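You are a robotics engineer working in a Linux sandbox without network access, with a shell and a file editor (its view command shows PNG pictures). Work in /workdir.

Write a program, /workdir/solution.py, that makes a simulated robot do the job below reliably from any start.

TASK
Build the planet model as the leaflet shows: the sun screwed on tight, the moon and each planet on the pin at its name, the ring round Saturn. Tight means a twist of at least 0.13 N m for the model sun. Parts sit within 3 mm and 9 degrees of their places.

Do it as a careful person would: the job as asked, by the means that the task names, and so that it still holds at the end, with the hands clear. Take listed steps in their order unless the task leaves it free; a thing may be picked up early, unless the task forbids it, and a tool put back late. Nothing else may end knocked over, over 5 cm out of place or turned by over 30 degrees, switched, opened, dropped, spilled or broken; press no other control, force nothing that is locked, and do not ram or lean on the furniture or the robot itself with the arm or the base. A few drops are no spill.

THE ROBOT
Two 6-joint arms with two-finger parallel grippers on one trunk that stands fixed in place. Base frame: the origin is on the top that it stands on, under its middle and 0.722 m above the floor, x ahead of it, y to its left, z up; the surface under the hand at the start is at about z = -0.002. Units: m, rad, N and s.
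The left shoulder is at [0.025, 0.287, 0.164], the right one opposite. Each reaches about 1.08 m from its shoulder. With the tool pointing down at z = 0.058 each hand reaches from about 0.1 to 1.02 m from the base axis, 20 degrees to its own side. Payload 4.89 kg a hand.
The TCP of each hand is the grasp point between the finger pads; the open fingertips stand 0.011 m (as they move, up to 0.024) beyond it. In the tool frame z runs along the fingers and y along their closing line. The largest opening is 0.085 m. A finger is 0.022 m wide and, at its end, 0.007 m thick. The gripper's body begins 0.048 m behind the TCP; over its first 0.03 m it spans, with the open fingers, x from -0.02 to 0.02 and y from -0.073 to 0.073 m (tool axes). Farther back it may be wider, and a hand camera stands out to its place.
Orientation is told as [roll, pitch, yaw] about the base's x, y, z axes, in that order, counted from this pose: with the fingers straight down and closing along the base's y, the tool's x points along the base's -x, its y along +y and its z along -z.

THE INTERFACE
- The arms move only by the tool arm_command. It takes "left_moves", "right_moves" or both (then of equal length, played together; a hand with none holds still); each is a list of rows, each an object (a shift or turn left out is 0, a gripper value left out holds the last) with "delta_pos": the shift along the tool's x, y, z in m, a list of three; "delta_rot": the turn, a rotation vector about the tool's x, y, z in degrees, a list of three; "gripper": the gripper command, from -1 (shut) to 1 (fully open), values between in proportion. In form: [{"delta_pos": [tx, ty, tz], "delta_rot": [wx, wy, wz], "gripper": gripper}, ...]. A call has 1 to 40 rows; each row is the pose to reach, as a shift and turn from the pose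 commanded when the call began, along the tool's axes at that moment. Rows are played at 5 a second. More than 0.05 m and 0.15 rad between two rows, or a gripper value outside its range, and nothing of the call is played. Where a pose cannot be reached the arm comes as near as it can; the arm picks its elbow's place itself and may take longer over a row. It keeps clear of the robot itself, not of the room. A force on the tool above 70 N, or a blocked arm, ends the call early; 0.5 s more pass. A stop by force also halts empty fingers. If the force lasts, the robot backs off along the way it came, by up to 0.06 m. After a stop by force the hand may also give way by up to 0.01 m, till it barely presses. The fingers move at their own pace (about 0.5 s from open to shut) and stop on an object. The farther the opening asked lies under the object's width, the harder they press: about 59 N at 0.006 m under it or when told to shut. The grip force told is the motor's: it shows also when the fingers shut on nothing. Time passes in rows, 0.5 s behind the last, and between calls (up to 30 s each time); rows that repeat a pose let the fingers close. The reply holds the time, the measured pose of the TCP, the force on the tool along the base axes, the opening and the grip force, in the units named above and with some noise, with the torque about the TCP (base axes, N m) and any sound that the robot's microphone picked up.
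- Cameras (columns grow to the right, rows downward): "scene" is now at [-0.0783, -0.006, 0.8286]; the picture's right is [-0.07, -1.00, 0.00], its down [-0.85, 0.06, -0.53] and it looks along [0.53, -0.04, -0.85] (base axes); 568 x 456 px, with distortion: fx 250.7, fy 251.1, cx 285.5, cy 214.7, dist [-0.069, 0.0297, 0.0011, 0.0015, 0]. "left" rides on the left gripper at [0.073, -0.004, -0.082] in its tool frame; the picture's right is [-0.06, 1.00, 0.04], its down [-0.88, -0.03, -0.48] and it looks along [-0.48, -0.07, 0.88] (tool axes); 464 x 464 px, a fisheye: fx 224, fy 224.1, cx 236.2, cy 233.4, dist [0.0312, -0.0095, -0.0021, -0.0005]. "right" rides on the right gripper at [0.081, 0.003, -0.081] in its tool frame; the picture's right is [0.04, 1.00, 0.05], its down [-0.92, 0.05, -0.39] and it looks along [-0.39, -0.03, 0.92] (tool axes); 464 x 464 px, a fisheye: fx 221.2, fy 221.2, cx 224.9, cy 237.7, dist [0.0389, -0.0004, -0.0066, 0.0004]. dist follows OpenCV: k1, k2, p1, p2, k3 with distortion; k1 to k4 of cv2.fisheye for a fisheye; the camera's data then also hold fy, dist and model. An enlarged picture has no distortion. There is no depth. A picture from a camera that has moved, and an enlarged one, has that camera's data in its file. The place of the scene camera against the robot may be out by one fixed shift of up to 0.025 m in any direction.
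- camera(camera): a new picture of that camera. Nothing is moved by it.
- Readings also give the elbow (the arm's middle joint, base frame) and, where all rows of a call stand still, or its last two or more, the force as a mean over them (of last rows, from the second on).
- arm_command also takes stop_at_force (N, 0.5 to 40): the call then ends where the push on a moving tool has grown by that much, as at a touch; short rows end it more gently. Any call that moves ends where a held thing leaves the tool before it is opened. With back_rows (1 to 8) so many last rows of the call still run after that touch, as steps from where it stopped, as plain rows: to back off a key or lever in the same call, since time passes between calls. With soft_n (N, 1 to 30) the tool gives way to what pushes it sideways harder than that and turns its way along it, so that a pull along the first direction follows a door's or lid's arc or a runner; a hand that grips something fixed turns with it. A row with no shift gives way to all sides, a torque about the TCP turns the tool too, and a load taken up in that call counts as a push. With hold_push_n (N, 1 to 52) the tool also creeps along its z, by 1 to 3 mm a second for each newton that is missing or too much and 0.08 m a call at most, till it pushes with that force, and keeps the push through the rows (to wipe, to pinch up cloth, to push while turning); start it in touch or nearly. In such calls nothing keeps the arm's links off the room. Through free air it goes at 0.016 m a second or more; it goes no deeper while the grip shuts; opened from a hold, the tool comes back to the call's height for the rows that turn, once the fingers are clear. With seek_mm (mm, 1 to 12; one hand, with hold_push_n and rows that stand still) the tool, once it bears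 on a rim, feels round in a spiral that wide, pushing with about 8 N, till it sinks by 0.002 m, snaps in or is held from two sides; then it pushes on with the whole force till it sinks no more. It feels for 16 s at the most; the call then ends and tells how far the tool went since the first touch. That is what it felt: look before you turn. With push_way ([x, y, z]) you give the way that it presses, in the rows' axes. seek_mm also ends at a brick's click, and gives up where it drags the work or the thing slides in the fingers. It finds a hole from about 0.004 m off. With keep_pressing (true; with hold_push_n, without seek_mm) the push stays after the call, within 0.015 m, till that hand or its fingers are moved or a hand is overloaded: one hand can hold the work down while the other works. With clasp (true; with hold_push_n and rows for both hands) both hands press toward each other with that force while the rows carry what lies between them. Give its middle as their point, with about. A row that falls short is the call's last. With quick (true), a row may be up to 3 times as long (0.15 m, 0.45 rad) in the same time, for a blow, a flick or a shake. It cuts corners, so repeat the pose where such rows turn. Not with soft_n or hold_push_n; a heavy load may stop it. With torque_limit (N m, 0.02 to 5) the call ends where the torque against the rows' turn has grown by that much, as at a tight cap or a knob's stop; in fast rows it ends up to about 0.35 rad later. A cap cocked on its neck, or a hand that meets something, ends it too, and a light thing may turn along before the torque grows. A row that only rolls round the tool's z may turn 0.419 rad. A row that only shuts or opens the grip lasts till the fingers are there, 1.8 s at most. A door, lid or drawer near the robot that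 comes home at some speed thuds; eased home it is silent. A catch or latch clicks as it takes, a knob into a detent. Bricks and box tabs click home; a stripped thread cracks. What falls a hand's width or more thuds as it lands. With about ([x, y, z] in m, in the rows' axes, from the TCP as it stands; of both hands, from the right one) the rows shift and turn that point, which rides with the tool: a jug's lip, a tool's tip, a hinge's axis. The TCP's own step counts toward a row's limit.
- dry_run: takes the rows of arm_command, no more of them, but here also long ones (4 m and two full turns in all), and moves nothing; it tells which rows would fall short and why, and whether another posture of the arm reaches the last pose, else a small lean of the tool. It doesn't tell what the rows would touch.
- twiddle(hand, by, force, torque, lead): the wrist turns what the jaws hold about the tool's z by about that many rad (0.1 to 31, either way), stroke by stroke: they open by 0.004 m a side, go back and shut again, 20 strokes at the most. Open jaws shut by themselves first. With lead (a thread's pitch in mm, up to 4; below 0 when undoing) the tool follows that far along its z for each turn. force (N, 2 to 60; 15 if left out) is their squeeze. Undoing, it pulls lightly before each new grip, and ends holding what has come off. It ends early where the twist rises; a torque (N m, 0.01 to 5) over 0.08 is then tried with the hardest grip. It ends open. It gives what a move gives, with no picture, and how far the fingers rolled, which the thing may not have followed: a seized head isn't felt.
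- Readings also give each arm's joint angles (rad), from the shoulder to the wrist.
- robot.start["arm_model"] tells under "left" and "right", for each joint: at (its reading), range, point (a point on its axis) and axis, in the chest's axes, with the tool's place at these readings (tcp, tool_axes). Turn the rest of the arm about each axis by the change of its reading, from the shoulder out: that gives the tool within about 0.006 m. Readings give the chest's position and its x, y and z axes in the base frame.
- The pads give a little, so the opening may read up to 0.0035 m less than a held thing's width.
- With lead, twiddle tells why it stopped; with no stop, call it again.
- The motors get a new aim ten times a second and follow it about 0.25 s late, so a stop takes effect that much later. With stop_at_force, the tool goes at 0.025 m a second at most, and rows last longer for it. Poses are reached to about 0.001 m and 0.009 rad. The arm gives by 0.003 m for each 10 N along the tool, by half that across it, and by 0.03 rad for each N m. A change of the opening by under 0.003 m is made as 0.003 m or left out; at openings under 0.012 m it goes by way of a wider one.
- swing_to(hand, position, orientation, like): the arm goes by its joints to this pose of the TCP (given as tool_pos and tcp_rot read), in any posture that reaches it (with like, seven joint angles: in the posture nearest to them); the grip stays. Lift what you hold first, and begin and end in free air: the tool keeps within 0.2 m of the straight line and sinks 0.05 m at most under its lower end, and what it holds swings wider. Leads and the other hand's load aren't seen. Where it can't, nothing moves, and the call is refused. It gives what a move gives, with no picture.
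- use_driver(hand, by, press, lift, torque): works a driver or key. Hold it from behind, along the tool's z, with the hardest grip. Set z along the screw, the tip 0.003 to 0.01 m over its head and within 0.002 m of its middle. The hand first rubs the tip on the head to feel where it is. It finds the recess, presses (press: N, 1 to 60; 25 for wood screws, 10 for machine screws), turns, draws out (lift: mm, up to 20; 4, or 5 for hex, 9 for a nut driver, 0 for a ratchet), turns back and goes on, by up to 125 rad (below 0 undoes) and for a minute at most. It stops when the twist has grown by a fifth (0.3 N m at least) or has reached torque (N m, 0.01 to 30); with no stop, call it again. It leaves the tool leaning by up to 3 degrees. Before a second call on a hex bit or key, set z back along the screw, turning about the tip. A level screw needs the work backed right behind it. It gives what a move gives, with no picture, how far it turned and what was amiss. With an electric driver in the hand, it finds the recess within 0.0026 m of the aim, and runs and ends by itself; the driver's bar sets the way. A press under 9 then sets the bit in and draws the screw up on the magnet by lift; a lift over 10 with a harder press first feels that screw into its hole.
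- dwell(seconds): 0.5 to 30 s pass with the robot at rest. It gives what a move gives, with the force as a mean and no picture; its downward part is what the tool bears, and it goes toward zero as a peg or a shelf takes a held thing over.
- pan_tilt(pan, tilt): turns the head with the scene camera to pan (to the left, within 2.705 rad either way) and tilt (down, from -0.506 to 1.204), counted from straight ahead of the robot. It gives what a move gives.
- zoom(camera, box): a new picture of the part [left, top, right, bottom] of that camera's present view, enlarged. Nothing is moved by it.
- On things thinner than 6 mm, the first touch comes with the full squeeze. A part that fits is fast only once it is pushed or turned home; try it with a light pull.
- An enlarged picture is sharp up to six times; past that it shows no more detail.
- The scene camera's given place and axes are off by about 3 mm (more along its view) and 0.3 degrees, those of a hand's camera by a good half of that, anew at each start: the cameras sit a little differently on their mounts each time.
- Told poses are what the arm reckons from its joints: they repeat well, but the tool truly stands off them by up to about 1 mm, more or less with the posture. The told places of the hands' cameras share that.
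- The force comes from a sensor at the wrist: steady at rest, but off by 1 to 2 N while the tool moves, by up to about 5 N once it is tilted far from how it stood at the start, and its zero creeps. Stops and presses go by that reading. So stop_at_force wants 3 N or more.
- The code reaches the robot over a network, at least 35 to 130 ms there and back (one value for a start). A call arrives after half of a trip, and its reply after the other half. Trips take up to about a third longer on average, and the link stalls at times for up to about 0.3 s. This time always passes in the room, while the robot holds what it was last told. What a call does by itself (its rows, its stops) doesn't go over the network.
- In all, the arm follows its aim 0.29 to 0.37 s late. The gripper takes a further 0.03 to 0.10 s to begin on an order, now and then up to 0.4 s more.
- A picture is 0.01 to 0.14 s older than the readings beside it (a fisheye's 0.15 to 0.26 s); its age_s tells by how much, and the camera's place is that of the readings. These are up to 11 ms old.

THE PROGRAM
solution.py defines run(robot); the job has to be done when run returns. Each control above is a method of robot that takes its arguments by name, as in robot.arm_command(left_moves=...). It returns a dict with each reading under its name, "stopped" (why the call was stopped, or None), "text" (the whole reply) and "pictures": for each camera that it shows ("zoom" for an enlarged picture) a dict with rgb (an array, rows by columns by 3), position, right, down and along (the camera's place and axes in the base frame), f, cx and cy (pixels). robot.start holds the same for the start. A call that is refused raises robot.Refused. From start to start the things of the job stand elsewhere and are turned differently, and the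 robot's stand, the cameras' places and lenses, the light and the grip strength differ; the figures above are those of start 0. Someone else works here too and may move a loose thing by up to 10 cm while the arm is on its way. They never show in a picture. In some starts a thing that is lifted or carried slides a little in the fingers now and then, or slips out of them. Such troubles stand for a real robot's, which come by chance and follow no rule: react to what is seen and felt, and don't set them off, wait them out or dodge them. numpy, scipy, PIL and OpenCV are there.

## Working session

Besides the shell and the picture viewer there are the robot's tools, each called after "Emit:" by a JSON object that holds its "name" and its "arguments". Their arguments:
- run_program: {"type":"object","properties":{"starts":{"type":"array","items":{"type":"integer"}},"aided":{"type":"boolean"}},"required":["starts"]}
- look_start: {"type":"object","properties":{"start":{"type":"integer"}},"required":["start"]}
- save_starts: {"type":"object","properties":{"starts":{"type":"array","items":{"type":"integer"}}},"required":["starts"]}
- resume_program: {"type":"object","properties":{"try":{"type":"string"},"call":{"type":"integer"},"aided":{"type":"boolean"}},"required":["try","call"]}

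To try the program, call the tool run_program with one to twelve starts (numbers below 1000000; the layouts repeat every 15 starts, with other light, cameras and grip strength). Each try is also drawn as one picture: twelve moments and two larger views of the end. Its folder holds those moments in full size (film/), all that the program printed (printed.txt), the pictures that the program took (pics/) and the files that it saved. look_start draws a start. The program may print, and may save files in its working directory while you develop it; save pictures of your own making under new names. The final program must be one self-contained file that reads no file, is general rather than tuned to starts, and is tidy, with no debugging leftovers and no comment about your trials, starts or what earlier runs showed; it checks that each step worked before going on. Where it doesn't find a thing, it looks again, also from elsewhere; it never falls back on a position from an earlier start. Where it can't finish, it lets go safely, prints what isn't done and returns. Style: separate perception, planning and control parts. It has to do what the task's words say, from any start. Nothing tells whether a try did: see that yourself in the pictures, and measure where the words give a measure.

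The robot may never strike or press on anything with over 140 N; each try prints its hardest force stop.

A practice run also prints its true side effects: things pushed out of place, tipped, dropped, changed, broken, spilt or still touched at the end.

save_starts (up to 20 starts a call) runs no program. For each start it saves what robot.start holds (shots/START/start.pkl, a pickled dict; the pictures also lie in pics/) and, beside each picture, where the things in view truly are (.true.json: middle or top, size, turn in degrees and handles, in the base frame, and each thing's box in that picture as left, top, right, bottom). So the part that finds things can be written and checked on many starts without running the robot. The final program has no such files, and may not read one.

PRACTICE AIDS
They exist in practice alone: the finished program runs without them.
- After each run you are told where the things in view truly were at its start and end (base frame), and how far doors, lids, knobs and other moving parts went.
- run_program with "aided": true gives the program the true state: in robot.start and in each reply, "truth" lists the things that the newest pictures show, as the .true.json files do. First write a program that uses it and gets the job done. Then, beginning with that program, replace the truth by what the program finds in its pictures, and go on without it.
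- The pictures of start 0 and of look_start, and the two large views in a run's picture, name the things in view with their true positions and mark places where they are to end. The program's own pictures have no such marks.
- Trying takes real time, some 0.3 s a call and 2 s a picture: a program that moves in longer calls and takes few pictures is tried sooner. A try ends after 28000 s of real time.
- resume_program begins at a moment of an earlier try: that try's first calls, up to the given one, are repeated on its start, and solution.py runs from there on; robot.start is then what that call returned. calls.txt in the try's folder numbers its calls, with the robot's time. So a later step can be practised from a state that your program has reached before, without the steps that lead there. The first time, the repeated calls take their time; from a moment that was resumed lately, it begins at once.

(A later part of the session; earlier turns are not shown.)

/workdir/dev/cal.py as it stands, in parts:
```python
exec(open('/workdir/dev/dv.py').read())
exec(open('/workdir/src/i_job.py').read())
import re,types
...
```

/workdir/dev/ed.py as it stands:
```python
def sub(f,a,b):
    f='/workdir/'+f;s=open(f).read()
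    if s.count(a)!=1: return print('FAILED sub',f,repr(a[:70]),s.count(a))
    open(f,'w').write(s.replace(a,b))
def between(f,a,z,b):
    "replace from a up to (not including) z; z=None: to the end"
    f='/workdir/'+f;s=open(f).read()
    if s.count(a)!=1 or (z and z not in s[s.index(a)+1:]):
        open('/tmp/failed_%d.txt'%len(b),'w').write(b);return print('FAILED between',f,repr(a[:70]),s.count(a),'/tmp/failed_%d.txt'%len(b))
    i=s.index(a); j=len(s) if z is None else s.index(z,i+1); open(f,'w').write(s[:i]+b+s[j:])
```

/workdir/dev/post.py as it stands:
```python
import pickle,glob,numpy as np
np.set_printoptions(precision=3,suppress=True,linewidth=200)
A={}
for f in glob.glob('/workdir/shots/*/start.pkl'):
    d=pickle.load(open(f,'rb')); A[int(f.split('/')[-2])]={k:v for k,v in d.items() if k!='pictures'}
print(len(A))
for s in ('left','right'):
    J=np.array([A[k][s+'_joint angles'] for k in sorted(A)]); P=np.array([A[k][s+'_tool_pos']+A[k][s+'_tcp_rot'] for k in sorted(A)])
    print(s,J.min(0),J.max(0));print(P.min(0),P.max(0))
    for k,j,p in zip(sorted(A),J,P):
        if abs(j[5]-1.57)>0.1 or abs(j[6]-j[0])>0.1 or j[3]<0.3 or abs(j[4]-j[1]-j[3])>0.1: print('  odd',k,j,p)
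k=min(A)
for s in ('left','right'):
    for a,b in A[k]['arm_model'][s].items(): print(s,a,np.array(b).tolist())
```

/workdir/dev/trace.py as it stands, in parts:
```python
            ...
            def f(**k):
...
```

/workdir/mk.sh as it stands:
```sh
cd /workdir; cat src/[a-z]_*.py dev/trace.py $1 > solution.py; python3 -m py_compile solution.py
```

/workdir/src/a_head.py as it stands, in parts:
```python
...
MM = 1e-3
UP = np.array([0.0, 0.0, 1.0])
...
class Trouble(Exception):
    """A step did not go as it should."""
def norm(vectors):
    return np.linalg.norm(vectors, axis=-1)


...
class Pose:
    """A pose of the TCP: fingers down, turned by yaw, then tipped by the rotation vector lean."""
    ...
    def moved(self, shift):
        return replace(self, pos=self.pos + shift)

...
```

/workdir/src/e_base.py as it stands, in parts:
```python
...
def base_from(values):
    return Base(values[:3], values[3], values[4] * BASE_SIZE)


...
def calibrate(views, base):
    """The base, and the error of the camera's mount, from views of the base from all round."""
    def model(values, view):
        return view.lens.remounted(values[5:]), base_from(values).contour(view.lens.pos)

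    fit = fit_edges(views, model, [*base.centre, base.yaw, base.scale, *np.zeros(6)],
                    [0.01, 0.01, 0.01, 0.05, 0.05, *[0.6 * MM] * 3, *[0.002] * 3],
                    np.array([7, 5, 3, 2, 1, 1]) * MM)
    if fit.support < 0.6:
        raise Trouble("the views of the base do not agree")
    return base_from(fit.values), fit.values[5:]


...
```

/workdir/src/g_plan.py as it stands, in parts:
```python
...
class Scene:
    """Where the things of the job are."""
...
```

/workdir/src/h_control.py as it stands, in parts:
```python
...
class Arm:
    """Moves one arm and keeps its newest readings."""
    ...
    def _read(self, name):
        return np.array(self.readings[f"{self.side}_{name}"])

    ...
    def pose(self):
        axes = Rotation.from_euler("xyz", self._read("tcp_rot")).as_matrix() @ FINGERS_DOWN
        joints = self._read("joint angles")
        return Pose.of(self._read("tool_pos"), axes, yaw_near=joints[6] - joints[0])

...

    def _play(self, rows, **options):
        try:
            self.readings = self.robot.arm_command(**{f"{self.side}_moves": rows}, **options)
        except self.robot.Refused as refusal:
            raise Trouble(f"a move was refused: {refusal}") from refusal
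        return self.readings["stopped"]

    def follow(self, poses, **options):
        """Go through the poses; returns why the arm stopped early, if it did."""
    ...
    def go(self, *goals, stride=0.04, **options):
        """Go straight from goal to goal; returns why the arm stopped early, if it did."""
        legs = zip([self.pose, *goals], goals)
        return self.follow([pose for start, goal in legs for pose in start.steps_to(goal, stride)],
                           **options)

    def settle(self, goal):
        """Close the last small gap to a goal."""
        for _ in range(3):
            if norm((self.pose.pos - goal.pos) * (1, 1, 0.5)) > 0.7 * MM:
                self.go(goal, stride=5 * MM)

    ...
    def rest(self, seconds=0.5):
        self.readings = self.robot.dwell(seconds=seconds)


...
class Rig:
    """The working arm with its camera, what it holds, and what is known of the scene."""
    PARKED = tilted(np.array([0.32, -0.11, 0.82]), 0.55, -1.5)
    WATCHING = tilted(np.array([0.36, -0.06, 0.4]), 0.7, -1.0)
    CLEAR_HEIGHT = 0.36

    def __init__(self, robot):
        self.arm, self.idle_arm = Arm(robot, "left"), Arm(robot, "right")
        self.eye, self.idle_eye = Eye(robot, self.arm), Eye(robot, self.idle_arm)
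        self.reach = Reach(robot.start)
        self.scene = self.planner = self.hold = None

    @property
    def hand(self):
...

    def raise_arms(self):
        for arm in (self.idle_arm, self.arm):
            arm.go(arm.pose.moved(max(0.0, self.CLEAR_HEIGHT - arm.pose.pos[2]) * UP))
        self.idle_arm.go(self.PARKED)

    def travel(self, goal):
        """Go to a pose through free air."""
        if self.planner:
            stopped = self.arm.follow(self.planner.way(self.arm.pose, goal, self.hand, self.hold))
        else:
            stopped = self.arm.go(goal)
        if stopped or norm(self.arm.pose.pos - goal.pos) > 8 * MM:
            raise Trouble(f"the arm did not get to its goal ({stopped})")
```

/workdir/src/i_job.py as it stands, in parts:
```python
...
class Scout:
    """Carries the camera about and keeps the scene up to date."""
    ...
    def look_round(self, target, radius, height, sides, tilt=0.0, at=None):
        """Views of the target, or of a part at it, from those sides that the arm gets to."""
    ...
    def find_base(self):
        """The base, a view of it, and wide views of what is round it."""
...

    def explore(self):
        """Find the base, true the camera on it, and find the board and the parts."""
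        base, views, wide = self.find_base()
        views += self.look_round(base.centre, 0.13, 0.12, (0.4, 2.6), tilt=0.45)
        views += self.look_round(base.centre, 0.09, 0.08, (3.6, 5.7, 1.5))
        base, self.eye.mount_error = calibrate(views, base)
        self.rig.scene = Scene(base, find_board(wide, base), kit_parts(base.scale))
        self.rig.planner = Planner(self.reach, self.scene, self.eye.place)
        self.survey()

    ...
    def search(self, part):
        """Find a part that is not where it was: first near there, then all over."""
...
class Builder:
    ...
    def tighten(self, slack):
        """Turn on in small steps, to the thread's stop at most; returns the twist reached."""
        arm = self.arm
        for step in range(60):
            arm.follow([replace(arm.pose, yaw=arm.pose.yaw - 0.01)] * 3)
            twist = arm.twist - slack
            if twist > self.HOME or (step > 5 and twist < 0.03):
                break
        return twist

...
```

Emit:
{"name": "save_starts", "arguments": {"starts": [1079,1080,1081,1082,1083,1084,1085,1086,1087,1088,1089,1090,1091,1092,1093,1094,1095,1096,1097,1098]}}

```text
shots/1079: start.pkl, pics/000_scene.true.json, pics/000_right.true.json, pics/000_left.true.json
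shots/1080: start.pkl, pics/000_scene.true.json, pics/000_right.true.json, pics/000_left.true.json
shots/1081: start.pkl, pics/000_scene.true.json, pics/000_right.true.json, pics/000_left.true.json
shots/1082: start.pkl, pics/000_scene.true.json, pics/000_right.true.json, pics/000_left.true.json
shots/1083: start.pkl, pics/000_scene.true.json, pics/000_right.true.json, pics/000_left.true.json
shots/1084: start.pkl, pics/000_scene.true.json, pics/000_right.true.json, pics/000_left.true.json
shots/1085: start.pkl, pics/000_scene.true.json, pics/000_right.true.json, pics/000_left.true.json
shots/1086: start.pkl, pics/000_scene.true.json, pics/000_right.true.json, pics/000_left.true.json
shots/1087: start.pkl, pics/000_scene.true.json, pics/000_right.true.json, pics/000_left.true.json
shots/1088: start.pkl, pics/000_scene.true.json, pics/000_right.true.json, pics/000_left.true.json
shots/1089: start.pkl, pics/000_scene.true.json, pics/000_right.true.json, pics/000_left.true.json
shots/1090: start.pkl, pics/000_scene.true.json, pics/000_right.true.json, pics/000_left.true.json
shots/1091: start.pkl, pics/000_scene.true.json, pics/000_right.true.json, pics/000_left.true.json
shots/1092: start.pkl, pics/000_scene.true.json, pics/000_right.true.json, pics/000_left.true.json
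shots/1093: start.pkl, pics/000_scene.true.json, pics/000_right.true.json, pics/000_left.true.json
shots/1094: start.pkl, pics/000_scene.true.json, pics/000_right.true.json, pics/000_left.true.json
shots/1095: start.pkl, pics/000_scene.true.json, pics/000_right.true.json, pics/000_left.true.json
shots/1096: start.pkl, pics/000_scene.true.json, pics/000_right.true.json, pics/000_left.true.json
shots/1097: start.pkl, pics/000_scene.true.json, pics/000_right.true.json, pics/000_left.true.json
shots/1098: start.pkl, pics/000_scene.true.json, pics/000_right.true.json, pics/000_left.true.json
```

Emit:
{"name": "save_starts", "arguments": {"starts": [1099,1100,1101,1102,1103,1104,1105,1106,1107,1108,1109,1110,1111,1112,1113,1114,1115,1116,1117,1118]}}

```text
shots/1099: start.pkl, pics/000_scene.true.json, pics/000_right.true.json, pics/000_left.true.json
shots/1100: start.pkl, pics/000_scene.true.json, pics/000_right.true.json, pics/000_left.true.json
shots/1101: start.pkl, pics/000_scene.true.json, pics/000_right.true.json, pics/000_left.true.json
shots/1102: start.pkl, pics/000_scene.true.json, pics/000_right.true.json, pics/000_left.true.json
shots/1103: start.pkl, pics/000_scene.true.json, pics/000_right.true.json, pics/000_left.true.json
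shots/1104: start.pkl, pics/000_scene.true.json, pics/000_right.true.json, pics/000_left.true.json
shots/1105: start.pkl, pics/000_scene.true.json, pics/000_right.true.json, pics/000_left.true.json
shots/1106: start.pkl, pics/000_scene.true.json, pics/000_right.true.json, pics/000_left.true.json
shots/1107: start.pkl, pics/000_scene.true.json, pics/000_right.true.json, pics/000_left.true.json
shots/1108: start.pkl, pics/000_scene.true.json, pics/000_right.true.json, pics/000_left.true.json
shots/1109: start.pkl, pics/000_scene.true.json, pics/000_right.true.json, pics/000_left.true.json
shots/1110: start.pkl, pics/000_scene.true.json, pics/000_right.true.json, pics/000_left.true.json
shots/1111: start.pkl, pics/000_scene.true.json, pics/000_right.true.json, pics/000_left.true.json
shots/1112: start.pkl, pics/000_scene.true.json, pics/000_right.true.json, pics/000_left.true.json
shots/1113: start.pkl, pics/000_scene.true.json, pics/000_right.true.json, pics/000_left.true.json
shots/1114: start.pkl, pics/000_scene.true.json, pics/000_right.true.json, pics/000_left.true.json
shots/1115: start.pkl, pics/000_scene.true.json, pics/000_right.true.json, pics/000_left.true.json
shots/1116: start.pkl, pics/000_scene.true.json, pics/000_right.true.json, pics/000_left.true.json
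shots/1117: start.pkl, pics/000_scene.true.json, pics/000_right.true.json, pics/000_left.true.json
shots/1118: start.pkl, pics/000_scene.true.json, pics/000_right.true.json, pics/000_left.true.json
```

Emit:
{"name": "save_starts", "arguments": {"starts": [1119,1120,1121,1122,1123,1124,1125,1126,1127,1128,1129,1130,1131,1132,1133,1134,1135,1136,1137,1138]}}

```text
shots/1119: start.pkl, pics/000_scene.true.json, pics/000_right.true.json, pics/000_left.true.json
shots/1120: start.pkl, pics/000_scene.true.json, pics/000_right.true.json, pics/000_left.true.json
shots/1121: start.pkl, pics/000_scene.true.json, pics/000_right.true.json, pics/000_left.true.json
shots/1122: start.pkl, pics/000_scene.true.json, pics/000_right.true.json, pics/000_left.true.json
shots/1123: start.pkl, pics/000_scene.true.json, pics/000_right.true.json, pics/000_left.true.json
shots/1124: start.pkl, pics/000_scene.true.json, pics/000_right.true.json, pics/000_left.true.json
shots/1125: start.pkl, pics/000_scene.true.json, pics/000_right.true.json, pics/000_left.true.json
shots/1126: start.pkl, pics/000_scene.true.json, pics/000_right.true.json, pics/000_left.true.json
shots/1127: start.pkl, pics/000_scene.true.json, pics/000_right.true.json, pics/000_left.true.json
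shots/1128: start.pkl, pics/000_scene.true.json, pics/000_right.true.json, pics/000_left.true.json
shots/1129: start.pkl, pics/000_scene.true.json, pics/000_right.true.json, pics/000_left.true.json
shots/1130: start.pkl, pics/000_scene.true.json, pics/000_right.true.json, pics/000_left.true.json
shots/1131: start.pkl, pics/000_scene.true.json, pics/000_right.true.json, pics/000_left.true.json
shots/1132: start.pkl, pics/000_scene.true.json, pics/000_right.true.json, pics/000_left.true.json
shots/1133: start.pkl, pics/000_scene.true.json, pics/000_right.true.json, pics/000_left.true.json
shots/1134: start.pkl, pics/000_scene.true.json, pics/000_right.true.json, pics/000_left.true.json
shots/1135: start.pkl, pics/000_scene.true.json, pics/000_right.true.json, pics/000_left.true.json
shots/1136: start.pkl, pics/000_scene.true.json, pics/000_right.true.json, pics/000_left.true.json
shots/1137: start.pkl, pics/000_scene.true.json, pics/000_right.true.json, pics/000_left.true.json
shots/1138: start.pkl, pics/000_scene.true.json, pics/000_right.true.json, pics/000_left.true.json
```

```bash
cd /workdir && python3 dev/post.py | grep -vE "^(left|right) (at|range|point|axis|slides|tcp|tool)"; df -h /workdir | tail -1
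```

```text
220
left [-0.386 -0.501  0.     1.227  1.529  1.566 -0.386] [0.445 0.45  0.    2.402 1.902 1.576 0.445]
[ 0.327  0.033  0.167 -0.005 -0.002 -0.005] [0.679 0.474 0.356 0.005 0.005 0.005]
right [-0.126 -0.621  0.     1.208  1.44  -1.573 -2.773] [0.503 0.344 0.    2.4   4.683 1.576 0.501]
[ 0.287 -0.339  0.168 -0.005 -0.484 -0.033] [ 0.643 -0.041  0.357  0.134  0.004  0.004]
  odd 98 [ 0.25  -0.567  0.     2.36   2.292  1.571  0.25 ] [ 0.373 -0.202  0.272  0.134 -0.484 -0.033]
  odd 111 [ 0.461  0.293  0.     1.208  4.643 -1.573 -2.681] [ 0.371 -0.116  0.356 -0.002  0.     0.002]
  odd 216 [ 0.403  0.218  0.     1.304  4.662 -1.571 -2.738] [ 0.359 -0.146  0.356  0.     0.     0.002]
  odd 1043 [ 0.367  0.171  0.     1.37   4.683 -1.569 -2.773] [ 0.352 -0.164  0.352  0.002  0.    -0.002]
/dev/vda        252G  9.0G   73G  12% /
```

```bash
cd /workdir && cat > /tmp/e.py <<'E'
exec(open('/workdir/dev/ed.py').read())
sub('src/h_control.py','''    def _play(self, rows, **options):
        try:
            self.readings = self.robot.arm_command(**{f"{self.side}_moves": rows}, **options)
        except self.robot.Refused as refusal:
            raise Trouble(f"a move was refused: {refusal}") from refusal
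        return self.readings["stopped"]
''','''    def _move(self, control, **arguments):
        try:
            self.readings = control(**arguments)
        except self.robot.Refused as refusal:
            raise Trouble(f"a move was refused: {refusal}") from refusal
        return self.readings["stopped"]

    def _play(self, rows, **options):
        return self._move(self.robot.arm_command, **{f"{self.side}_moves": rows}, **options)
''')
sub('src/h_control.py','''    def settle(self, goal):''','''    def travel(self, goal, way=None):
        """Go to a goal through free air, straight or along a way."""
        stopped = self.follow(way) if way else self.go(goal)
        if stopped or norm(self.pose.pos - goal.pos) > 8 * MM:
            raise Trouble(f"the {self.side} arm did not get to its goal ({stopped})")

    def unflip(self):
        """With the fingers down, swing a wrist that is bent backward over to the usual side."""
        pan, lift, _, elbow, _, bend, _ = self._read("joint angles").tolist()
        if bend < 0:
            self._move(self.robot.swing_to, hand=self.side, position=self.pose.pos.tolist(),
                       orientation=[0, 0, 0], like=[pan, lift, 0, elbow, lift + elbow, -bend, pan])
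        if self._read("joint angles")[5] < 0:
            raise Trouble(f"the {self.side} wrist stays bent backward")

    def settle(self, goal):''')
between('src/h_control.py','    def raise_arms(self):',None,'''    def raise_arms(self):
        """Bring the hands up and apart, each arm in its usual posture, and park the idle one."""
        for arm, side in ((self.idle_arm, -1), (self.arm, 1)):
            ready = Pose(self.READY * (1, side, 1), arm.pose.yaw)
            arm.go(arm.pose.moved((ready.pos - arm.pose.pos) * UP))
            arm.travel(ready)
        for arm in (self.idle_arm, self.arm):
            arm.unflip()
        self.idle_arm.travel(self.PARKED)

    def travel(self, goal):
        """Take the working hand to a pose, over all that is known to be in the way."""
        way = self.planner and self.planner.way(self.arm.pose, goal, self.hand, self.hold)
        self.arm.travel(goal, way)


''')
sub('src/h_control.py','''    CLEAR_HEIGHT = 0.36
''','''    READY = np.array([0.5, 0.25, 0.42])
''')
E
python3 /tmp/e.py; cat > dev/x_first.py <<'E'


def experiment(st, robot):
    un = Arm.unflip
    def u(self):
        j = self._read('joint angles')
        if self.side == 'left' and FLIP_LEFT and robot.start['right_joint angles'][5] > 0:
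            self.readings = robot.swing_to(hand='left', position=self.pose.pos.tolist(), orientation=[0, 0, 0], like=(j + [0, 0.4, 0, -0.4, np.pi, -np.pi, -np.pi * np.sign(j[6])]).tolist()); j = self._read('joint angles')
        un(self); print(self.side, j, '->', self._read('joint angles'), self.readings['time'])
    Arm.unflip = u
    def stop(views, near): raise SystemExit
    def fb(self):
        v = self.look_round(self.WORK_CENTRE, 0.4, 0.33, [1.6]); print(len(v), self.rig.arm.readings['right_tool_pos'], self.rig.arm.readings['right_joint angles'])
        globals()['kit_parts'] = lambda s: []
        raise Trouble('enough')
    Scout.find_base = fb
FLIP_LEFT = True
E
sh mk.sh dev/x_first.py; cat >> dev/post.py <<'E'
D=sorted((np.linalg.norm(np.subtract(A[k]['left_tool_pos'],A[k]['right_tool_pos'])[:2]).round(3).item(),k,A[k]['left_tool_pos'],A[k]['right_tool_pos']) for k in A)
for d in D[:4]: print('near',d)
for s in ('left','right'):
    print('ext',s,[(f(A,key=lambda k:A[k][s+'_tool_pos'][i])) for i in range(3) for f in (min,max)])
E
python3 dev/post.py | grep -E "^(near|ext)"
```

```text
near (0.331, 1073, [0.5499, 0.1091, 0.2635], [0.4308, -0.1995, 0.3062])
near (0.335, 1072, [0.5564, 0.071, 0.2937], [0.414, -0.2321, 0.3368])
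near (0.34, 1127, [0.5575, 0.0649, 0.3456], [0.4088, -0.2413, 0.3079])
near (0.342, 1051, [0.5523, 0.0989, 0.2983], [0.4221, -0.2176, 0.3465])
ext left [9, 1095, 1040, 1000, 9, 10]
ext right [1010, 1069, 86, 1105, 1059, 1030]
```

Emit:
{"name": "run_program", "arguments": {"starts": [216,98], "aided": true}}

```text
start 216: the program ran to its end; ended at 21 s after 11 calls; force stops 0; side effects: none; picture: runs/058_start216/film.png
truly, at the start (base frame, m): model mercury middle [0.214, 0.105, 0.02], turned 31.0 degrees; model venus middle [0.335, 0.083, 0.023], turned -25.0 degrees; model earth middle [0.246, 0.157, 0.024], turned -35.0 degrees; model moon middle [0.642, -0.171, 0.019], turned 175.0 degrees; model mars middle [0.724, -0.239, 0.022], turned -103.0 degrees; long rod middle [0.603, -0.313, 0.048], turned 78.0 degrees; model jupiter middle [0.292, 0.119, 0.033], turned 58.0 degrees; long rod middle [0.239, -0.011, 0.048], turned 149.0 degrees; model saturn middle [0.682, -0.204, 0.029], turned -6.0 degrees; planet ring middle [0.278, 0.052, 0.015], turned 135.0 degrees; short rod middle [0.567, -0.284, 0.035], turned 123.0 degrees; model uranus middle [0.604, -0.217, 0.026], turned 151.0 degrees; short rod middle [0.203, 0.018, 0.035], turned -167.0 degrees; model neptune middle [0.643, -0.25, 0.026], turned 92.0 degrees; model sun middle [0.685, -0.306, 0.03], turned 122.0 degrees; leaflet middle [0.24, -0.268, 0.13], turned 140.0 degrees
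truly, at the end (base frame, m): model mercury middle [0.214, 0.105, 0.02], turned 31.0 degrees; model venus middle [0.335, 0.083, 0.023], turned -25.0 degrees; model earth middle [0.246, 0.157, 0.024], turned -35.0 degrees; model moon middle [0.642, -0.171, 0.019], turned 175.0 degrees; model mars middle [0.724, -0.239, 0.022], turned -103.0 degrees; long rod middle [0.603, -0.313, 0.048], turned 78.0 degrees; model jupiter middle [0.292, 0.119, 0.033], turned 58.0 degrees; long rod middle [0.239, -0.011, 0.048], turned 149.0 degrees; model saturn middle [0.682, -0.204, 0.029], turned -6.0 degrees; planet ring middle [0.278, 0.052, 0.015], turned 135.0 degrees; short rod middle [0.567, -0.284, 0.035], turned 123.0 degrees; model uranus middle [0.604, -0.217, 0.026], turned 151.0 degrees; short rod middle [0.203, 0.018, 0.035], turned -167.0 degrees; model neptune middle [0.643, -0.25, 0.026], turned 92.0 degrees; model sun middle [0.685, -0.306, 0.03], turned 122.0 degrees; planet model base middle [0.438, -0.105, 0.028], turned 140.0 degrees
right [ 0.079  0.429  0.     0.855  4.423 -1.569 -3.065] -> [ 0.08  -0.079  0.     1.457  1.381  1.571  0.084] 11.2
left [ 0.082 -0.077  0.     1.456  1.382  1.573  0.082] -> [ 0.082 -0.077  0.     1.456  1.382  1.573  0.082] 5.7
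1 [0.3195, -0.1106, 0.8195] [0.499, -0.511, 0.0, 1.538, 2.522, 1.515, -0.005]
Stopped: enough.
The planet model is built.

start 98: the program ran to its end; ended at 26 s after 12 calls; force stops 0; side effects: none; picture: runs/058_start98/film.png
truly, at the start (base frame, m): model mercury middle [0.244, 0.147, 0.016], turned 134.0 degrees; model venus middle [0.598, -0.245, 0.019], turned -139.0 degrees; model earth middle [0.634, -0.285, 0.02], turned 59.0 degrees; model moon middle [0.645, -0.203, 0.015], turned 142.0 degrees; model mars middle [0.719, -0.285, 0.018], turned 39.0 degrees; long rod middle [0.55, -0.308, 0.045], turned -76.0 degrees; model jupiter middle [0.326, 0.15, 0.03], turned 132.0 degrees; long rod middle [0.219, 0.059, 0.045], turned 100.0 degrees; model saturn middle [0.68, -0.242, 0.026], turned 132.0 degrees; planet ring middle [0.303, 0.082, 0.011], turned 122.0 degrees; short rod middle [0.251, 0.023, 0.032], turned -131.0 degrees; model uranus middle [0.284, 0.196, 0.022], turned 168.0 degrees; short rod middle [0.583, -0.344, 0.032], turned -51.0 degrees; model neptune middle [0.365, 0.106, 0.022], turned 162.0 degrees; model sun middle [0.639, -0.349, 0.026], turned -168.0 degrees; leaflet middle [0.267, -0.338, 0.125], turned 137.0 degrees
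truly, at the end (base frame, m): model mercury middle [0.244, 0.147, 0.016], turned 134.0 degrees; model venus middle [0.598, -0.245, 0.019], turned -139.0 degrees; model earth middle [0.634, -0.285, 0.02], turned 59.0 degrees; model moon middle [0.645, -0.203, 0.015], turned 142.0 degrees; model mars middle [0.719, -0.285, 0.018], turned 39.0 degrees; long rod middle [0.55, -0.308, 0.045], turned -76.0 degrees; model jupiter middle [0.326, 0.15, 0.03], turned 132.0 degrees; long rod middle [0.219, 0.059, 0.045], turned 100.0 degrees; model saturn middle [0.68, -0.242, 0.026], turned 132.0 degrees; planet ring middle [0.303, 0.082, 0.011], turned 122.0 degrees; short rod middle [0.251, 0.023, 0.032], turned -131.0 degrees; model uranus middle [0.284, 0.196, 0.022], turned 168.0 degrees; short rod middle [0.583, -0.344, 0.032], turned -51.0 degrees; model neptune middle [0.365, 0.106, 0.022], turned 162.0 degrees; model sun middle [0.639, -0.349, 0.026], turned -168.0 degrees; planet model base middle [0.444, -0.103, 0.024], turned 132.0 degrees
right [ 0.079 -0.073  0.     1.454  1.377  1.571  0.079] -> [ 0.079 -0.073  0.     1.454  1.377  1.571  0.079] 3.2
left [ 0.08   0.428  0.     0.857  4.426 -1.571 -3.058] -> [ 0.082 -0.077  0.     1.457  1.381  1.571  0.082] 16.9
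1 [0.3181, -0.1096, 0.8194] [0.515, -0.51, 0.0, 1.541, 2.534, 1.532, 0.002]
Stopped: enough.
The planet model is built.
```

```bash
cd /workdir && cat > /tmp/e.py <<'E'
exec(open('/workdir/dev/ed.py').read())
between('src/h_control.py','        for arm, side in ((self.idle_arm, -1), (self.arm, 1)):','        self.idle_arm.travel(self.PARKED)','''        for arm in (self.idle_arm, self.arm):
            arm.travel(arm.pose.moved((self.READY - arm.pose.pos) * UP))
        for arm, side in ((self.arm, 1), (self.idle_arm, -1)):
            arm.unflip()
            arm.travel(Pose(self.READY * (1, side, 1), 0.0))
''')
E
python3 /tmp/e.py; sh mk.sh dev/x_first.py; sed -n '/^class Rig/,$p' src/h_control.py
```

```text
class Rig:
    """The working arm with its camera, what it holds, and what is known of the scene."""
    PARKED = tilted(np.array([0.32, -0.11, 0.82]), 0.55, -1.5)
    WATCHING = tilted(np.array([0.36, -0.06, 0.4]), 0.7, -1.0)
    READY = np.array([0.5, 0.25, 0.42])

    def __init__(self, robot):
        self.arm, self.idle_arm = Arm(robot, "left"), Arm(robot, "right")
        self.eye, self.idle_eye = Eye(robot, self.arm), Eye(robot, self.idle_arm)
        self.reach = Reach(robot.start)
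        self.scene = self.planner = self.hold = None

    @property
    def hand(self):
        return HandShape(self.arm.opening, self.eye.place)

    def gets_over(self, spot):
        """Whether the hand can work over this spot, clear of the trunk."""
        return self.reach.allows(Pose(spot, 0.0)) and spot[0] > 0.2

    def raise_arms(self):
        """Bring the hands up and apart, each arm in its usual posture, and park the idle one."""
        for arm in (self.idle_arm, self.arm):
            arm.travel(arm.pose.moved((self.READY - arm.pose.pos) * UP))
        for arm, side in ((self.arm, 1), (self.idle_arm, -1)):
            arm.unflip()
            arm.travel(Pose(self.READY * (1, side, 1), 0.0))
        self.idle_arm.travel(self.PARKED)

    def travel(self, goal):
        """Take the working hand to a pose, over all that is known to be in the way."""
        way = self.planner and self.planner.way(self.arm.pose, goal, self.hand, self.hold)
        self.arm.travel(goal, way)
```

Emit:
{"name": "run_program", "arguments": {"starts": [216,111,1043], "aided": true}}

```text
start 216: the program ran to its end; ended at 22 s after 11 calls; force stops 0; side effects: none; picture: runs/059_start216/film.png
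truly, at the start (base frame, m): model mercury middle [0.214, 0.105, 0.02], turned 31.0 degrees; model venus middle [0.335, 0.083, 0.023], turned -25.0 degrees; model earth middle [0.246, 0.157, 0.024], turned -35.0 degrees; model moon middle [0.642, -0.171, 0.019], turned 175.0 degrees; model mars middle [0.724, -0.239, 0.022], turned -103.0 degrees; long rod middle [0.603, -0.313, 0.048], turned 78.0 degrees; model jupiter middle [0.292, 0.119, 0.033], turned 58.0 degrees; long rod middle [0.239, -0.011, 0.048], turned 149.0 degrees; model saturn middle [0.682, -0.204, 0.029], turned -6.0 degrees; planet ring middle [0.278, 0.052, 0.015], turned 135.0 degrees; short rod middle [0.567, -0.284, 0.035], turned 123.0 degrees; model uranus middle [0.604, -0.217, 0.026], turned 151.0 degrees; short rod middle [0.203, 0.018, 0.035], turned -167.0 degrees; model neptune middle [0.643, -0.25, 0.026], turned 92.0 degrees; model sun middle [0.685, -0.306, 0.03], turned 122.0 degrees; leaflet middle [0.24, -0.268, 0.13], turned 140.0 degrees
truly, at the end (base frame, m): model mercury middle [0.214, 0.105, 0.02], turned 31.0 degrees; model venus middle [0.335, 0.083, 0.023], turned -25.0 degrees; model earth middle [0.246, 0.157, 0.024], turned -35.0 degrees; model moon middle [0.642, -0.171, 0.019], turned 175.0 degrees; model mars middle [0.724, -0.239, 0.022], turned -103.0 degrees; long rod middle [0.603, -0.313, 0.048], turned 78.0 degrees; model jupiter middle [0.292, 0.119, 0.033], turned 58.0 degrees; long rod middle [0.239, -0.011, 0.048], turned 149.0 degrees; model saturn middle [0.682, -0.204, 0.029], turned -6.0 degrees; planet ring middle [0.278, 0.052, 0.015], turned 135.0 degrees; short rod middle [0.567, -0.284, 0.035], turned 123.0 degrees; model uranus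 middle [0.604, -0.217, 0.026], turned 151.0 degrees; short rod middle [0.203, 0.018, 0.035], turned -167.0 degrees; model neptune middle [0.643, -0.25, 0.026], turned 92.0 degrees; model sun middle [0.685, -0.306, 0.03], turned 122.0 degrees; planet model base middle [0.438, -0.105, 0.028], turned 140.0 degrees
left [-0.007  0.035  0.     1.349  1.384  1.571 -0.005] -> [-0.007  0.035  0.     1.349  1.384  1.571 -0.005] 2.8
right [ 0.403  0.239  0.     1.112  4.492 -1.571 -2.738] -> [ 0.403 -0.236  0.     1.587  1.351  1.571  0.403] 10.3
1 [0.3174, -0.1089, 0.8183] [0.525, -0.508, 0.0, 1.545, 2.541, 1.546, -0.005]
Stopped: enough.
The planet model is built.

start 111: the program ran to its end; ended at 21 s after 11 calls; force stops 0; side effects: none; picture: runs/059_start111/film.png
truly, at the start (base frame, m): model mercury middle [0.214, 0.105, 0.02], turned 31.0 degrees; model venus middle [0.335, 0.083, 0.023], turned -25.0 degrees; model earth middle [0.246, 0.157, 0.024], turned -35.0 degrees; model moon middle [0.642, -0.171, 0.019], turned 175.0 degrees; model mars middle [0.724, -0.239, 0.022], turned -103.0 degrees; long rod middle [0.603, -0.313, 0.048], turned 78.0 degrees; model jupiter middle [0.292, 0.119, 0.033], turned 58.0 degrees; long rod middle [0.239, -0.011, 0.048], turned 149.0 degrees; model saturn middle [0.682, -0.204, 0.029], turned -6.0 degrees; planet ring middle [0.279, 0.052, 0.015], turned 136.0 degrees; short rod middle [0.567, -0.284, 0.035], turned 123.0 degrees; model uranus middle [0.604, -0.217, 0.026], turned 151.0 degrees; short rod middle [0.203, 0.018, 0.035], turned -167.0 degrees; model neptune middle [0.643, -0.25, 0.026], turned 92.0 degrees; model sun middle [0.685, -0.306, 0.03], turned 122.0 degrees;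 leaflet middle [0.241, -0.264, 0.13], turned 141.0 degrees
truly, at the end (base frame, m): model mercury middle [0.214, 0.105, 0.02], turned 31.0 degrees; model venus middle [0.335, 0.083, 0.023], turned -25.0 degrees; model earth middle [0.246, 0.157, 0.024], turned -35.0 degrees; model moon middle [0.642, -0.171, 0.019], turned 175.0 degrees; model mars middle [0.724, -0.239, 0.022], turned -103.0 degrees; long rod middle [0.603, -0.313, 0.048], turned 78.0 degrees; model jupiter middle [0.292, 0.119, 0.033], turned 58.0 degrees; long rod middle [0.239, -0.011, 0.048], turned 149.0 degrees; model saturn middle [0.682, -0.204, 0.029], turned -6.0 degrees; planet ring middle [0.279, 0.052, 0.015], turned 136.0 degrees; short rod middle [0.567, -0.284, 0.035], turned 123.0 degrees; model uranus middle [0.604, -0.217, 0.026], turned 151.0 degrees; short rod middle [0.203, 0.018, 0.035], turned -167.0 degrees; model neptune middle [0.643, -0.25, 0.026], turned 92.0 degrees; model sun middle [0.685, -0.306, 0.03], turned 122.0 degrees; planet model base middle [0.438, -0.105, 0.028], turned 140.0 degrees
left [0.028 0.234 0.    1.117 1.353 1.571 0.028] -> [0.028 0.234 0.    1.117 1.353 1.571 0.028] 2.8
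right [ 0.463  0.319  0.     1.011  4.47  -1.573 -2.681] -> [ 0.461 -0.166  0.     1.532  1.365  1.569  0.457] 9.7
1 [0.3203, -0.1082, 0.8195] [0.524, -0.501, 0.0, 1.534, 2.527, 1.546, -0.002]
Stopped: enough.
The planet model is built.

start 1043: the program ran to its end; ended at 20 s after 11 calls; force stops 0; side effects: none; picture: runs/059_start1043/film.png
truly, at the start (base frame, m): model mercury middle [0.244, 0.147, 0.016], turned 134.0 degrees; model venus middle [0.598, -0.245, 0.019], turned -139.0 degrees; model earth middle [0.634, -0.285, 0.02], turned 59.0 degrees; model moon middle [0.645, -0.203, 0.015], turned 142.0 degrees; model mars middle [0.719, -0.286, 0.018], turned 39.0 degrees; long rod middle [0.55, -0.308, 0.045], turned -76.0 degrees; model jupiter middle [0.326, 0.149, 0.03], turned 132.0 degrees; long rod middle [0.219, 0.059, 0.045], turned 100.0 degrees; model saturn middle [0.68, -0.243, 0.026], turned 132.0 degrees; planet ring middle [0.303, 0.082, 0.011], turned 122.0 degrees; short rod middle [0.251, 0.023, 0.032], turned -131.0 degrees; model uranus middle [0.284, 0.196, 0.022], turned 168.0 degrees; short rod middle [0.582, -0.344, 0.032], turned -51.0 degrees; model neptune middle [0.365, 0.106, 0.022], turned 162.0 degrees; model sun middle [0.639, -0.349, 0.026], turned -168.0 degrees; leaflet middle [0.266, -0.339, 0.125], turned 136.0 degrees
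truly, at the end (base frame, m): model mercury middle [0.244, 0.147, 0.016], turned 134.0 degrees; model venus middle [0.598, -0.245, 0.019], turned -139.0 degrees; model earth middle [0.634, -0.285, 0.02], turned 59.0 degrees; model moon middle [0.645, -0.203, 0.015], turned 142.0 degrees; model mars middle [0.719, -0.286, 0.018], turned 39.0 degrees; long rod middle [0.55, -0.308, 0.045], turned -76.0 degrees; model jupiter middle [0.326, 0.149, 0.03], turned 132.0 degrees; long rod middle [0.219, 0.059, 0.045], turned 100.0 degrees; model saturn middle [0.68, -0.243, 0.026], turned 132.0 degrees; planet ring middle [0.303, 0.082, 0.011], turned 122.0 degrees; short rod middle [0.251, 0.023, 0.032], turned -131.0 degrees; model uranus middle [0.284, 0.196, 0.022], turned 168.0 degrees; short rod middle [0.582, -0.344, 0.032], turned -51.0 degrees; model neptune middle [0.365, 0.106, 0.022], turned 162.0 degrees; model sun middle [0.639, -0.349, 0.026], turned -168.0 degrees; planet model base middle [0.444, -0.104, 0.024], turned 132.0 degrees
left [0.169 0.012 0.    1.372 1.386 1.571 0.168] -> [0.169 0.012 0.    1.372 1.386 1.571 0.168] 2.7
right [ 0.367  0.192  0.     1.171  4.506 -1.571 -2.773] -> [ 0.367 -0.278  0.     1.618  1.337  1.569  0.367] 9.3
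1 [0.3185, -0.1074, 0.8184] [0.534, -0.501, 0.0, 1.539, 2.536, 1.557, -0.003]
Stopped: enough.
The planet model is built.
```

```bash
cd /workdir && python3 - <<'E'
import glob,re,numpy as np
E=[];U=[]
for f in sorted(glob.glob('runs/*/log.txt')):
    for l in open(f).readlines()[:14]:
        m=re.search(r'arm_c (\d+) (\[.*?\])',l)
        if m:
            p=np.array(eval(m[2]))
            if p[2]>700: E.append((round(float(np.linalg.norm(p-[320,-110,820])),1),f.split('/')[1]))
            elif abs(p[2]-360)<12 and int(m[1])<8: U.append(round(float(abs(p[2]-360)),1))
print(len(E),sorted(E)[-14:]);print(len(U),sorted(U)[-8:])
E
grep -h "= calibrate" runs/0[2-4]*/log.txt | wc -l; grep -l "do not agree" runs/*/log.txt
```

```text
36 [(1.0, '048_start89'), (1.1, '032_start80'), (1.2, '035_start86'), (1.2, '041_start201'), (1.2, '041_start205'), (1.2, '047_start88'), (1.5, '035_start100'), (1.6, '032_start78'), (1.6, '035_start87'), (1.6, '047_start89'), (1.6, '059_start111'), (2.2, '058_start98'), (3.0, '059_start216'), (3.8, '059_start1043')]
160 [0.7, 0.7, 0.7, 0.8, 0.8, 0.8, 0.8, 0.8]
58
```

```bash
cd /workdir && cat > /tmp/e.py <<'E'
exec(open('/workdir/dev/ed.py').read())
sub('src/h_control.py','''        stopped = self.follow(way) if way else self.go(goal)
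        if stopped or norm(self.pose.pos - goal.pos) > 8 * MM:
''','''        def astray():
            return norm(self.pose.pos - goal.pos) > 8 * MM

        stopped = self.follow(way) if way else self.go(goal)
        if astray():
            self.rest()
        if stopped or astray():
''')
sub('src/e_base.py','''    """The base, and the error of the camera's mount, from views of the base from all round."""''','''    """The base and the error of the camera's mount, or None if the views do not agree."""''')
sub('src/e_base.py','''    if fit.support < 0.6:
        raise Trouble("the views of the base do not agree")
    return base_from(fit.values), fit.values[5:]
''','''    return (base_from(fit.values), fit.values[5:]) if fit.support > 0.6 else None
''')
between('src/i_job.py','    def explore(self):','        self.rig.scene = Scene(','''    def measure_base(self):
        """The base and wide views of what is round it; the camera is trued on it from all round."""
        for _ in range(3):
            base, views, wide = self.find_base()
            views += self.look_round(base.centre, 0.13, 0.12, (0.4, 2.6), tilt=0.45)
            views += self.look_round(base.centre, 0.09, 0.08, (3.6, 5.7, 1.5))
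            calibration = calibrate(views, base)
            if calibration:
                base, self.eye.mount_error = calibration
                return base, wide
        raise Trouble("the views of the base do not agree")

    def explore(self):
        """Find the base, the board and the parts."""
        base, wide = self.measure_base()
''')
E
python3 /tmp/e.py; python3 - <<'E'
import re,glob
for f in sorted(glob.glob('/workdir/runs/04[1278]*/log.txt')):
    log=open(f).read()
    for s,b in re.findall(r'> tighten (\S+)\n(.*?)< tighten',log,re.S):
        print(f.split('/')[-2],[round(100*(float(x)-float(s))) for x in re.findall(r' T (\S+)',b)][-22:])
E
grep -il "crack" runs/*/log.txt runs/*/printed.txt
```

```text
041_start200 [12, 13, 14, 14, 13, 13, 13, 14, 14, 14, 14, 14, 14, 13, 12, 13, 12, 12, 15, 14, 30, 52]
041_start201 [16, 17, 18, 17, 17, 18, 18, 19, 19, 19, 21, 21, 21, 17, 20, 20, 19, 19, 19, 18, 26, 54]
041_start202 [15, 14, 15, 15, 17, 17, 17, 17, 18, 20, 19, 18, 19, 20, 20, 19, 19, 18, 19, 19, 20, 44]
041_start203 [10, 10, 11, 12, 11, 12, 12, 12, 12, 14, 13, 13, 13, 13, 13, 13, 14, 13, 14, 6, 25, 47]
041_start204 [10, 10, 11, 10, 11, 11, 11, 11, 12, 11, 12, 7, 12, 11, 11, 13, 12, 14, 14, 13, 13, 51]
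041_start205 [12, 12, 12, 12, 12, 13, 13, 14, 14, 15, 15, 15, 15, 15, 15, 15, 16, 15, 15, 14, 15, 42]
041_start206 [8, 7, 7, 9, 9, 10, 7, 8, 9, 8, 10, 11, 10, 10, 9, 10, 9, 11, 12, 10, 11, 33]
041_start207 [18, 17, 18, 19, 17, 18, 19, 19, 20, 21, 20, 21, 21, 22, 22, 22, 22, 20, 22, 22, 28, 52]
042_start202 [14, 15, 14, 13, 15, 16, 16, 15, 17, 15, 16, 15, 18, 19, 17, 18, 16, 17, 17, 16, 23, 49]
042_start88 [15, 15, 15, 17, 17, 17, 18, 20, 20, 19, 21, 20, 21, 20, 20, 20, 19, 20, 19, 19, 19, 33]
047_start88 [11, 13, 14, 13, 14, 15, 16, 16, 17, 18, 16, 17, 18, 16, 17, 17, 17, 18, 17, 17, 19, 41]
047_start89 [17, 17, 17, 15, 17, 17, 18, 20, 19, 19, 20, 20, 18, 20, 20, 19, 20, 20, 19, 20, 23, 49]
047_start90 [11, 13, 13, 14, 14, 15, 15, 15, 15, 16, 17, 17, 16, 17, 16, 17, 16, 16, 16, 16, 16, 36]
047_start92 [9, 9, 9, 10, 10, 10, 10, 10, 10, 11, 11, 11, 12, 10, 10, 11, 10, 10, 10, 11, 13, 46]
048_start89 [16, 16, 16, 17, 17, 18, 17, 18, 20, 20, 19, 20, 20, 19, 19, 20, 21, 20, 19, 20, 20, 42]
048_start90 [13, 13, 13, 13, 14, 14, 14, 15, 15, 15, 17, 15, 15, 15, 15, 14, 15, 15, 14, 15, 14, 34]
```

```bash
cd /workdir && cat > /tmp/e.py <<'E'
exec(open('/workdir/dev/ed.py').read())
sub('src/i_job.py','for step in range(60):','for step in range(120):')
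sub('src/i_job.py','yaw=arm.pose.yaw - 0.01)]','yaw=arm.pose.yaw - 0.005)]')
sub('src/i_job.py','(step > 5 and twist < 0.03)','(step > 10 and twist < 0.03)')
E
python3 /tmp/e.py; cat src/[a-z]_*.py > solution.py && python3 -m py_compile solution.py && awk 'length>100{print FILENAME": "FNR}' solution.py; grep -c "experiment\|pickle" solution.py; md5sum solution.py
```

```text
0
be6560134118f1c8214526b49679eb53  solution.py
```

Emit:
{"name": "run_program", "arguments": {"starts": [216,1043]}}

```text
start 216: the program ran to its end; ended at 1032 s after 564 calls; force stops 0; side effects: none; picture: runs/060_start216/film.png
truly, at the start (base frame, m): model mercury middle [0.214, 0.105, 0.02], turned 31.0 degrees; model venus middle [0.335, 0.083, 0.023], turned -25.0 degrees; model earth middle [0.246, 0.157, 0.024], turned -35.0 degrees; model moon middle [0.642, -0.171, 0.019], turned 175.0 degrees; model mars middle [0.724, -0.239, 0.022], turned -103.0 degrees; long rod middle [0.603, -0.313, 0.048], turned 78.0 degrees; model jupiter middle [0.292, 0.119, 0.033], turned 58.0 degrees; long rod middle [0.239, -0.011, 0.048], turned 149.0 degrees; model saturn middle [0.682, -0.204, 0.029], turned -6.0 degrees; planet ring middle [0.278, 0.052, 0.015], turned 135.0 degrees; short rod middle [0.567, -0.284, 0.035], turned 123.0 degrees; model uranus middle [0.604, -0.217, 0.026], turned 151.0 degrees; short rod middle [0.203, 0.018, 0.035], turned -167.0 degrees; model neptune middle [0.643, -0.25, 0.026], turned 92.0 degrees; model sun middle [0.685, -0.306, 0.03], turned 122.0 degrees; leaflet middle [0.24, -0.268, 0.13], turned 140.0 degrees
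truly, at the end (base frame, m): model mercury middle [0.52, -0.12, 0.049], turned 0.0 degrees; model venus middle [0.449, -0.173, 0.052], turned -25.0 degrees; model earth middle [0.473, -0.099, 0.053], turned -52.0 degrees; model moon middle [0.475, -0.054, 0.048], turned 158.0 degrees; model mars middle [0.411, -0.137, 0.051], turned -95.0 degrees; long rod middle [0.434, -0.053, 0.049], turned 78.0 degrees; model jupiter middle [0.434, -0.053, 0.101], turned 57.0 degrees; long rod middle [0.361, -0.096, 0.049], turned 149.0 degrees; model saturn middle [0.361, -0.096, 0.097], turned -6.0 degrees; planet ring middle [0.361, -0.096, 0.096], turned 136.0 degrees; short rod middle [0.388, -0.009, 0.037], turned 122.0 degrees; model uranus middle [0.388, -0.009, 0.069], turned 149.0 degrees; short rod middle [0.323, -0.045, 0.037], turned -159.0 degrees; model neptune middle [0.323, -0.045, 0.068], turned 92.0 degrees; model sun middle [0.527, -0.18, 0.065], turned -128.0 degrees; planet model base middle [0.441, -0.108, 0.028], turned 140.0 degrees
Trouble: sun is not where it was.
The sun is screwed on with 0.45 N m.
The planet model is built.

start 1043: the program ran to its end; ended at 866 s after 496 calls; force stops 0; side effects: none; picture: runs/060_start1043/film.png
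truly, at the start (base frame, m): model mercury middle [0.244, 0.147, 0.016], turned 134.0 degrees; model venus middle [0.598, -0.245, 0.019], turned -139.0 degrees; model earth middle [0.634, -0.285, 0.02], turned 59.0 degrees; model moon middle [0.645, -0.203, 0.015], turned 142.0 degrees; model mars middle [0.719, -0.286, 0.018], turned 39.0 degrees; long rod middle [0.55, -0.308, 0.045], turned -76.0 degrees; model jupiter middle [0.326, 0.149, 0.03], turned 132.0 degrees; long rod middle [0.219, 0.059, 0.045], turned 100.0 degrees; model saturn middle [0.68, -0.243, 0.026], turned 132.0 degrees; planet ring middle [0.303, 0.082, 0.011], turned 122.0 degrees; short rod middle [0.251, 0.023, 0.032], turned -131.0 degrees; model uranus middle [0.284, 0.196, 0.022], turned 168.0 degrees; short rod middle [0.582, -0.344, 0.032], turned -51.0 degrees; model neptune middle [0.365, 0.106, 0.022], turned 162.0 degrees; model sun middle [0.639, -0.349, 0.026], turned -168.0 degrees; leaflet middle [0.266, -0.339, 0.125], turned 136.0 degrees
truly, at the end (base frame, m): model mercury middle [0.526, -0.129, 0.046], turned 88.0 degrees; model venus middle [0.444, -0.173, 0.049], turned -116.0 degrees; model earth middle [0.48, -0.1, 0.05], turned -16.0 degrees; model moon middle [0.488, -0.054, 0.045], turned 97.0 degrees; model mars middle [0.41, -0.131, 0.048], turned 39.0 degrees; long rod middle [0.446, -0.047, 0.047], turned -61.0 degrees; model jupiter middle [0.445, -0.047, 0.1], turned 132.0 degrees; long rod middle [0.365, -0.081, 0.047], turned 99.0 degrees; model saturn middle [0.365, -0.081, 0.096], turned 131.0 degrees; planet ring middle [0.366, -0.081, 0.096], turned 122.0 degrees; short rod middle [0.332, -0.023, 0.034], turned -131.0 degrees; model uranus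 middle [0.405, 0.005, 0.067], turned 161.0 degrees; short rod middle [0.405, 0.005, 0.034], turned -52.0 degrees; model neptune middle [0.332, -0.023, 0.066], turned 132.0 degrees; model sun middle [0.524, -0.193, 0.063], turned -95.0 degrees; planet model base middle [0.445, -0.105, 0.024], turned 132.0 degrees
The sun is screwed on with 0.60 N m.
The planet model is built.
```

```bash
cd /workdir && md5sum solution.py && cp solution.py dev/solution_v060.py && ls runs/060_start216/pics | head -40 | tr '\n' ' '; python3 - <<'E'
import glob,cv2,numpy as np
fs=sorted(glob.glob('/workdir/runs/060_start216/pics/*zoom*.png'))
print(len(fs))
ims=[cv2.resize(cv2.imread(f),(320,320)) for f in fs[8:16]]
for im,f in zip(ims,fs[8:16]): cv2.putText(im,f.split('/')[-1][:3],(5,20),0,0.7,(0,255,255),2)
cv2.imwrite('/tmp/t216.png',np.vstack([np.hstack(ims[:4]),np.hstack(ims[4:])]))
E
```

```text
be6560134118f1c8214526b49679eb53  solution.py
000_left.json 000_left.png 000_right.json 000_right.png 000_scene.json 000_scene.png 001_left.json 001_left.png 002_right.json 002_right.png 014_zoom.json 014_zoom.png 017_zoom.json 017_zoom.png 019_zoom.json 019_zoom.png 023_zoom.json 023_zoom.png 027_zoom.json 027_zoom.png 031_zoom.json 031_zoom.png 035_zoom.json 035_zoom.png 039_zoom.json 039_zoom.png 043_zoom.json 043_zoom.png 047_zoom.json 047_zoom.png 051_zoom.json 051_zoom.png 055_zoom.json 055_zoom.png 058_zoom.json 058_zoom.png 062_zoom.json 062_zoom.png 067_zoom.json 067_zoom.png 107
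```

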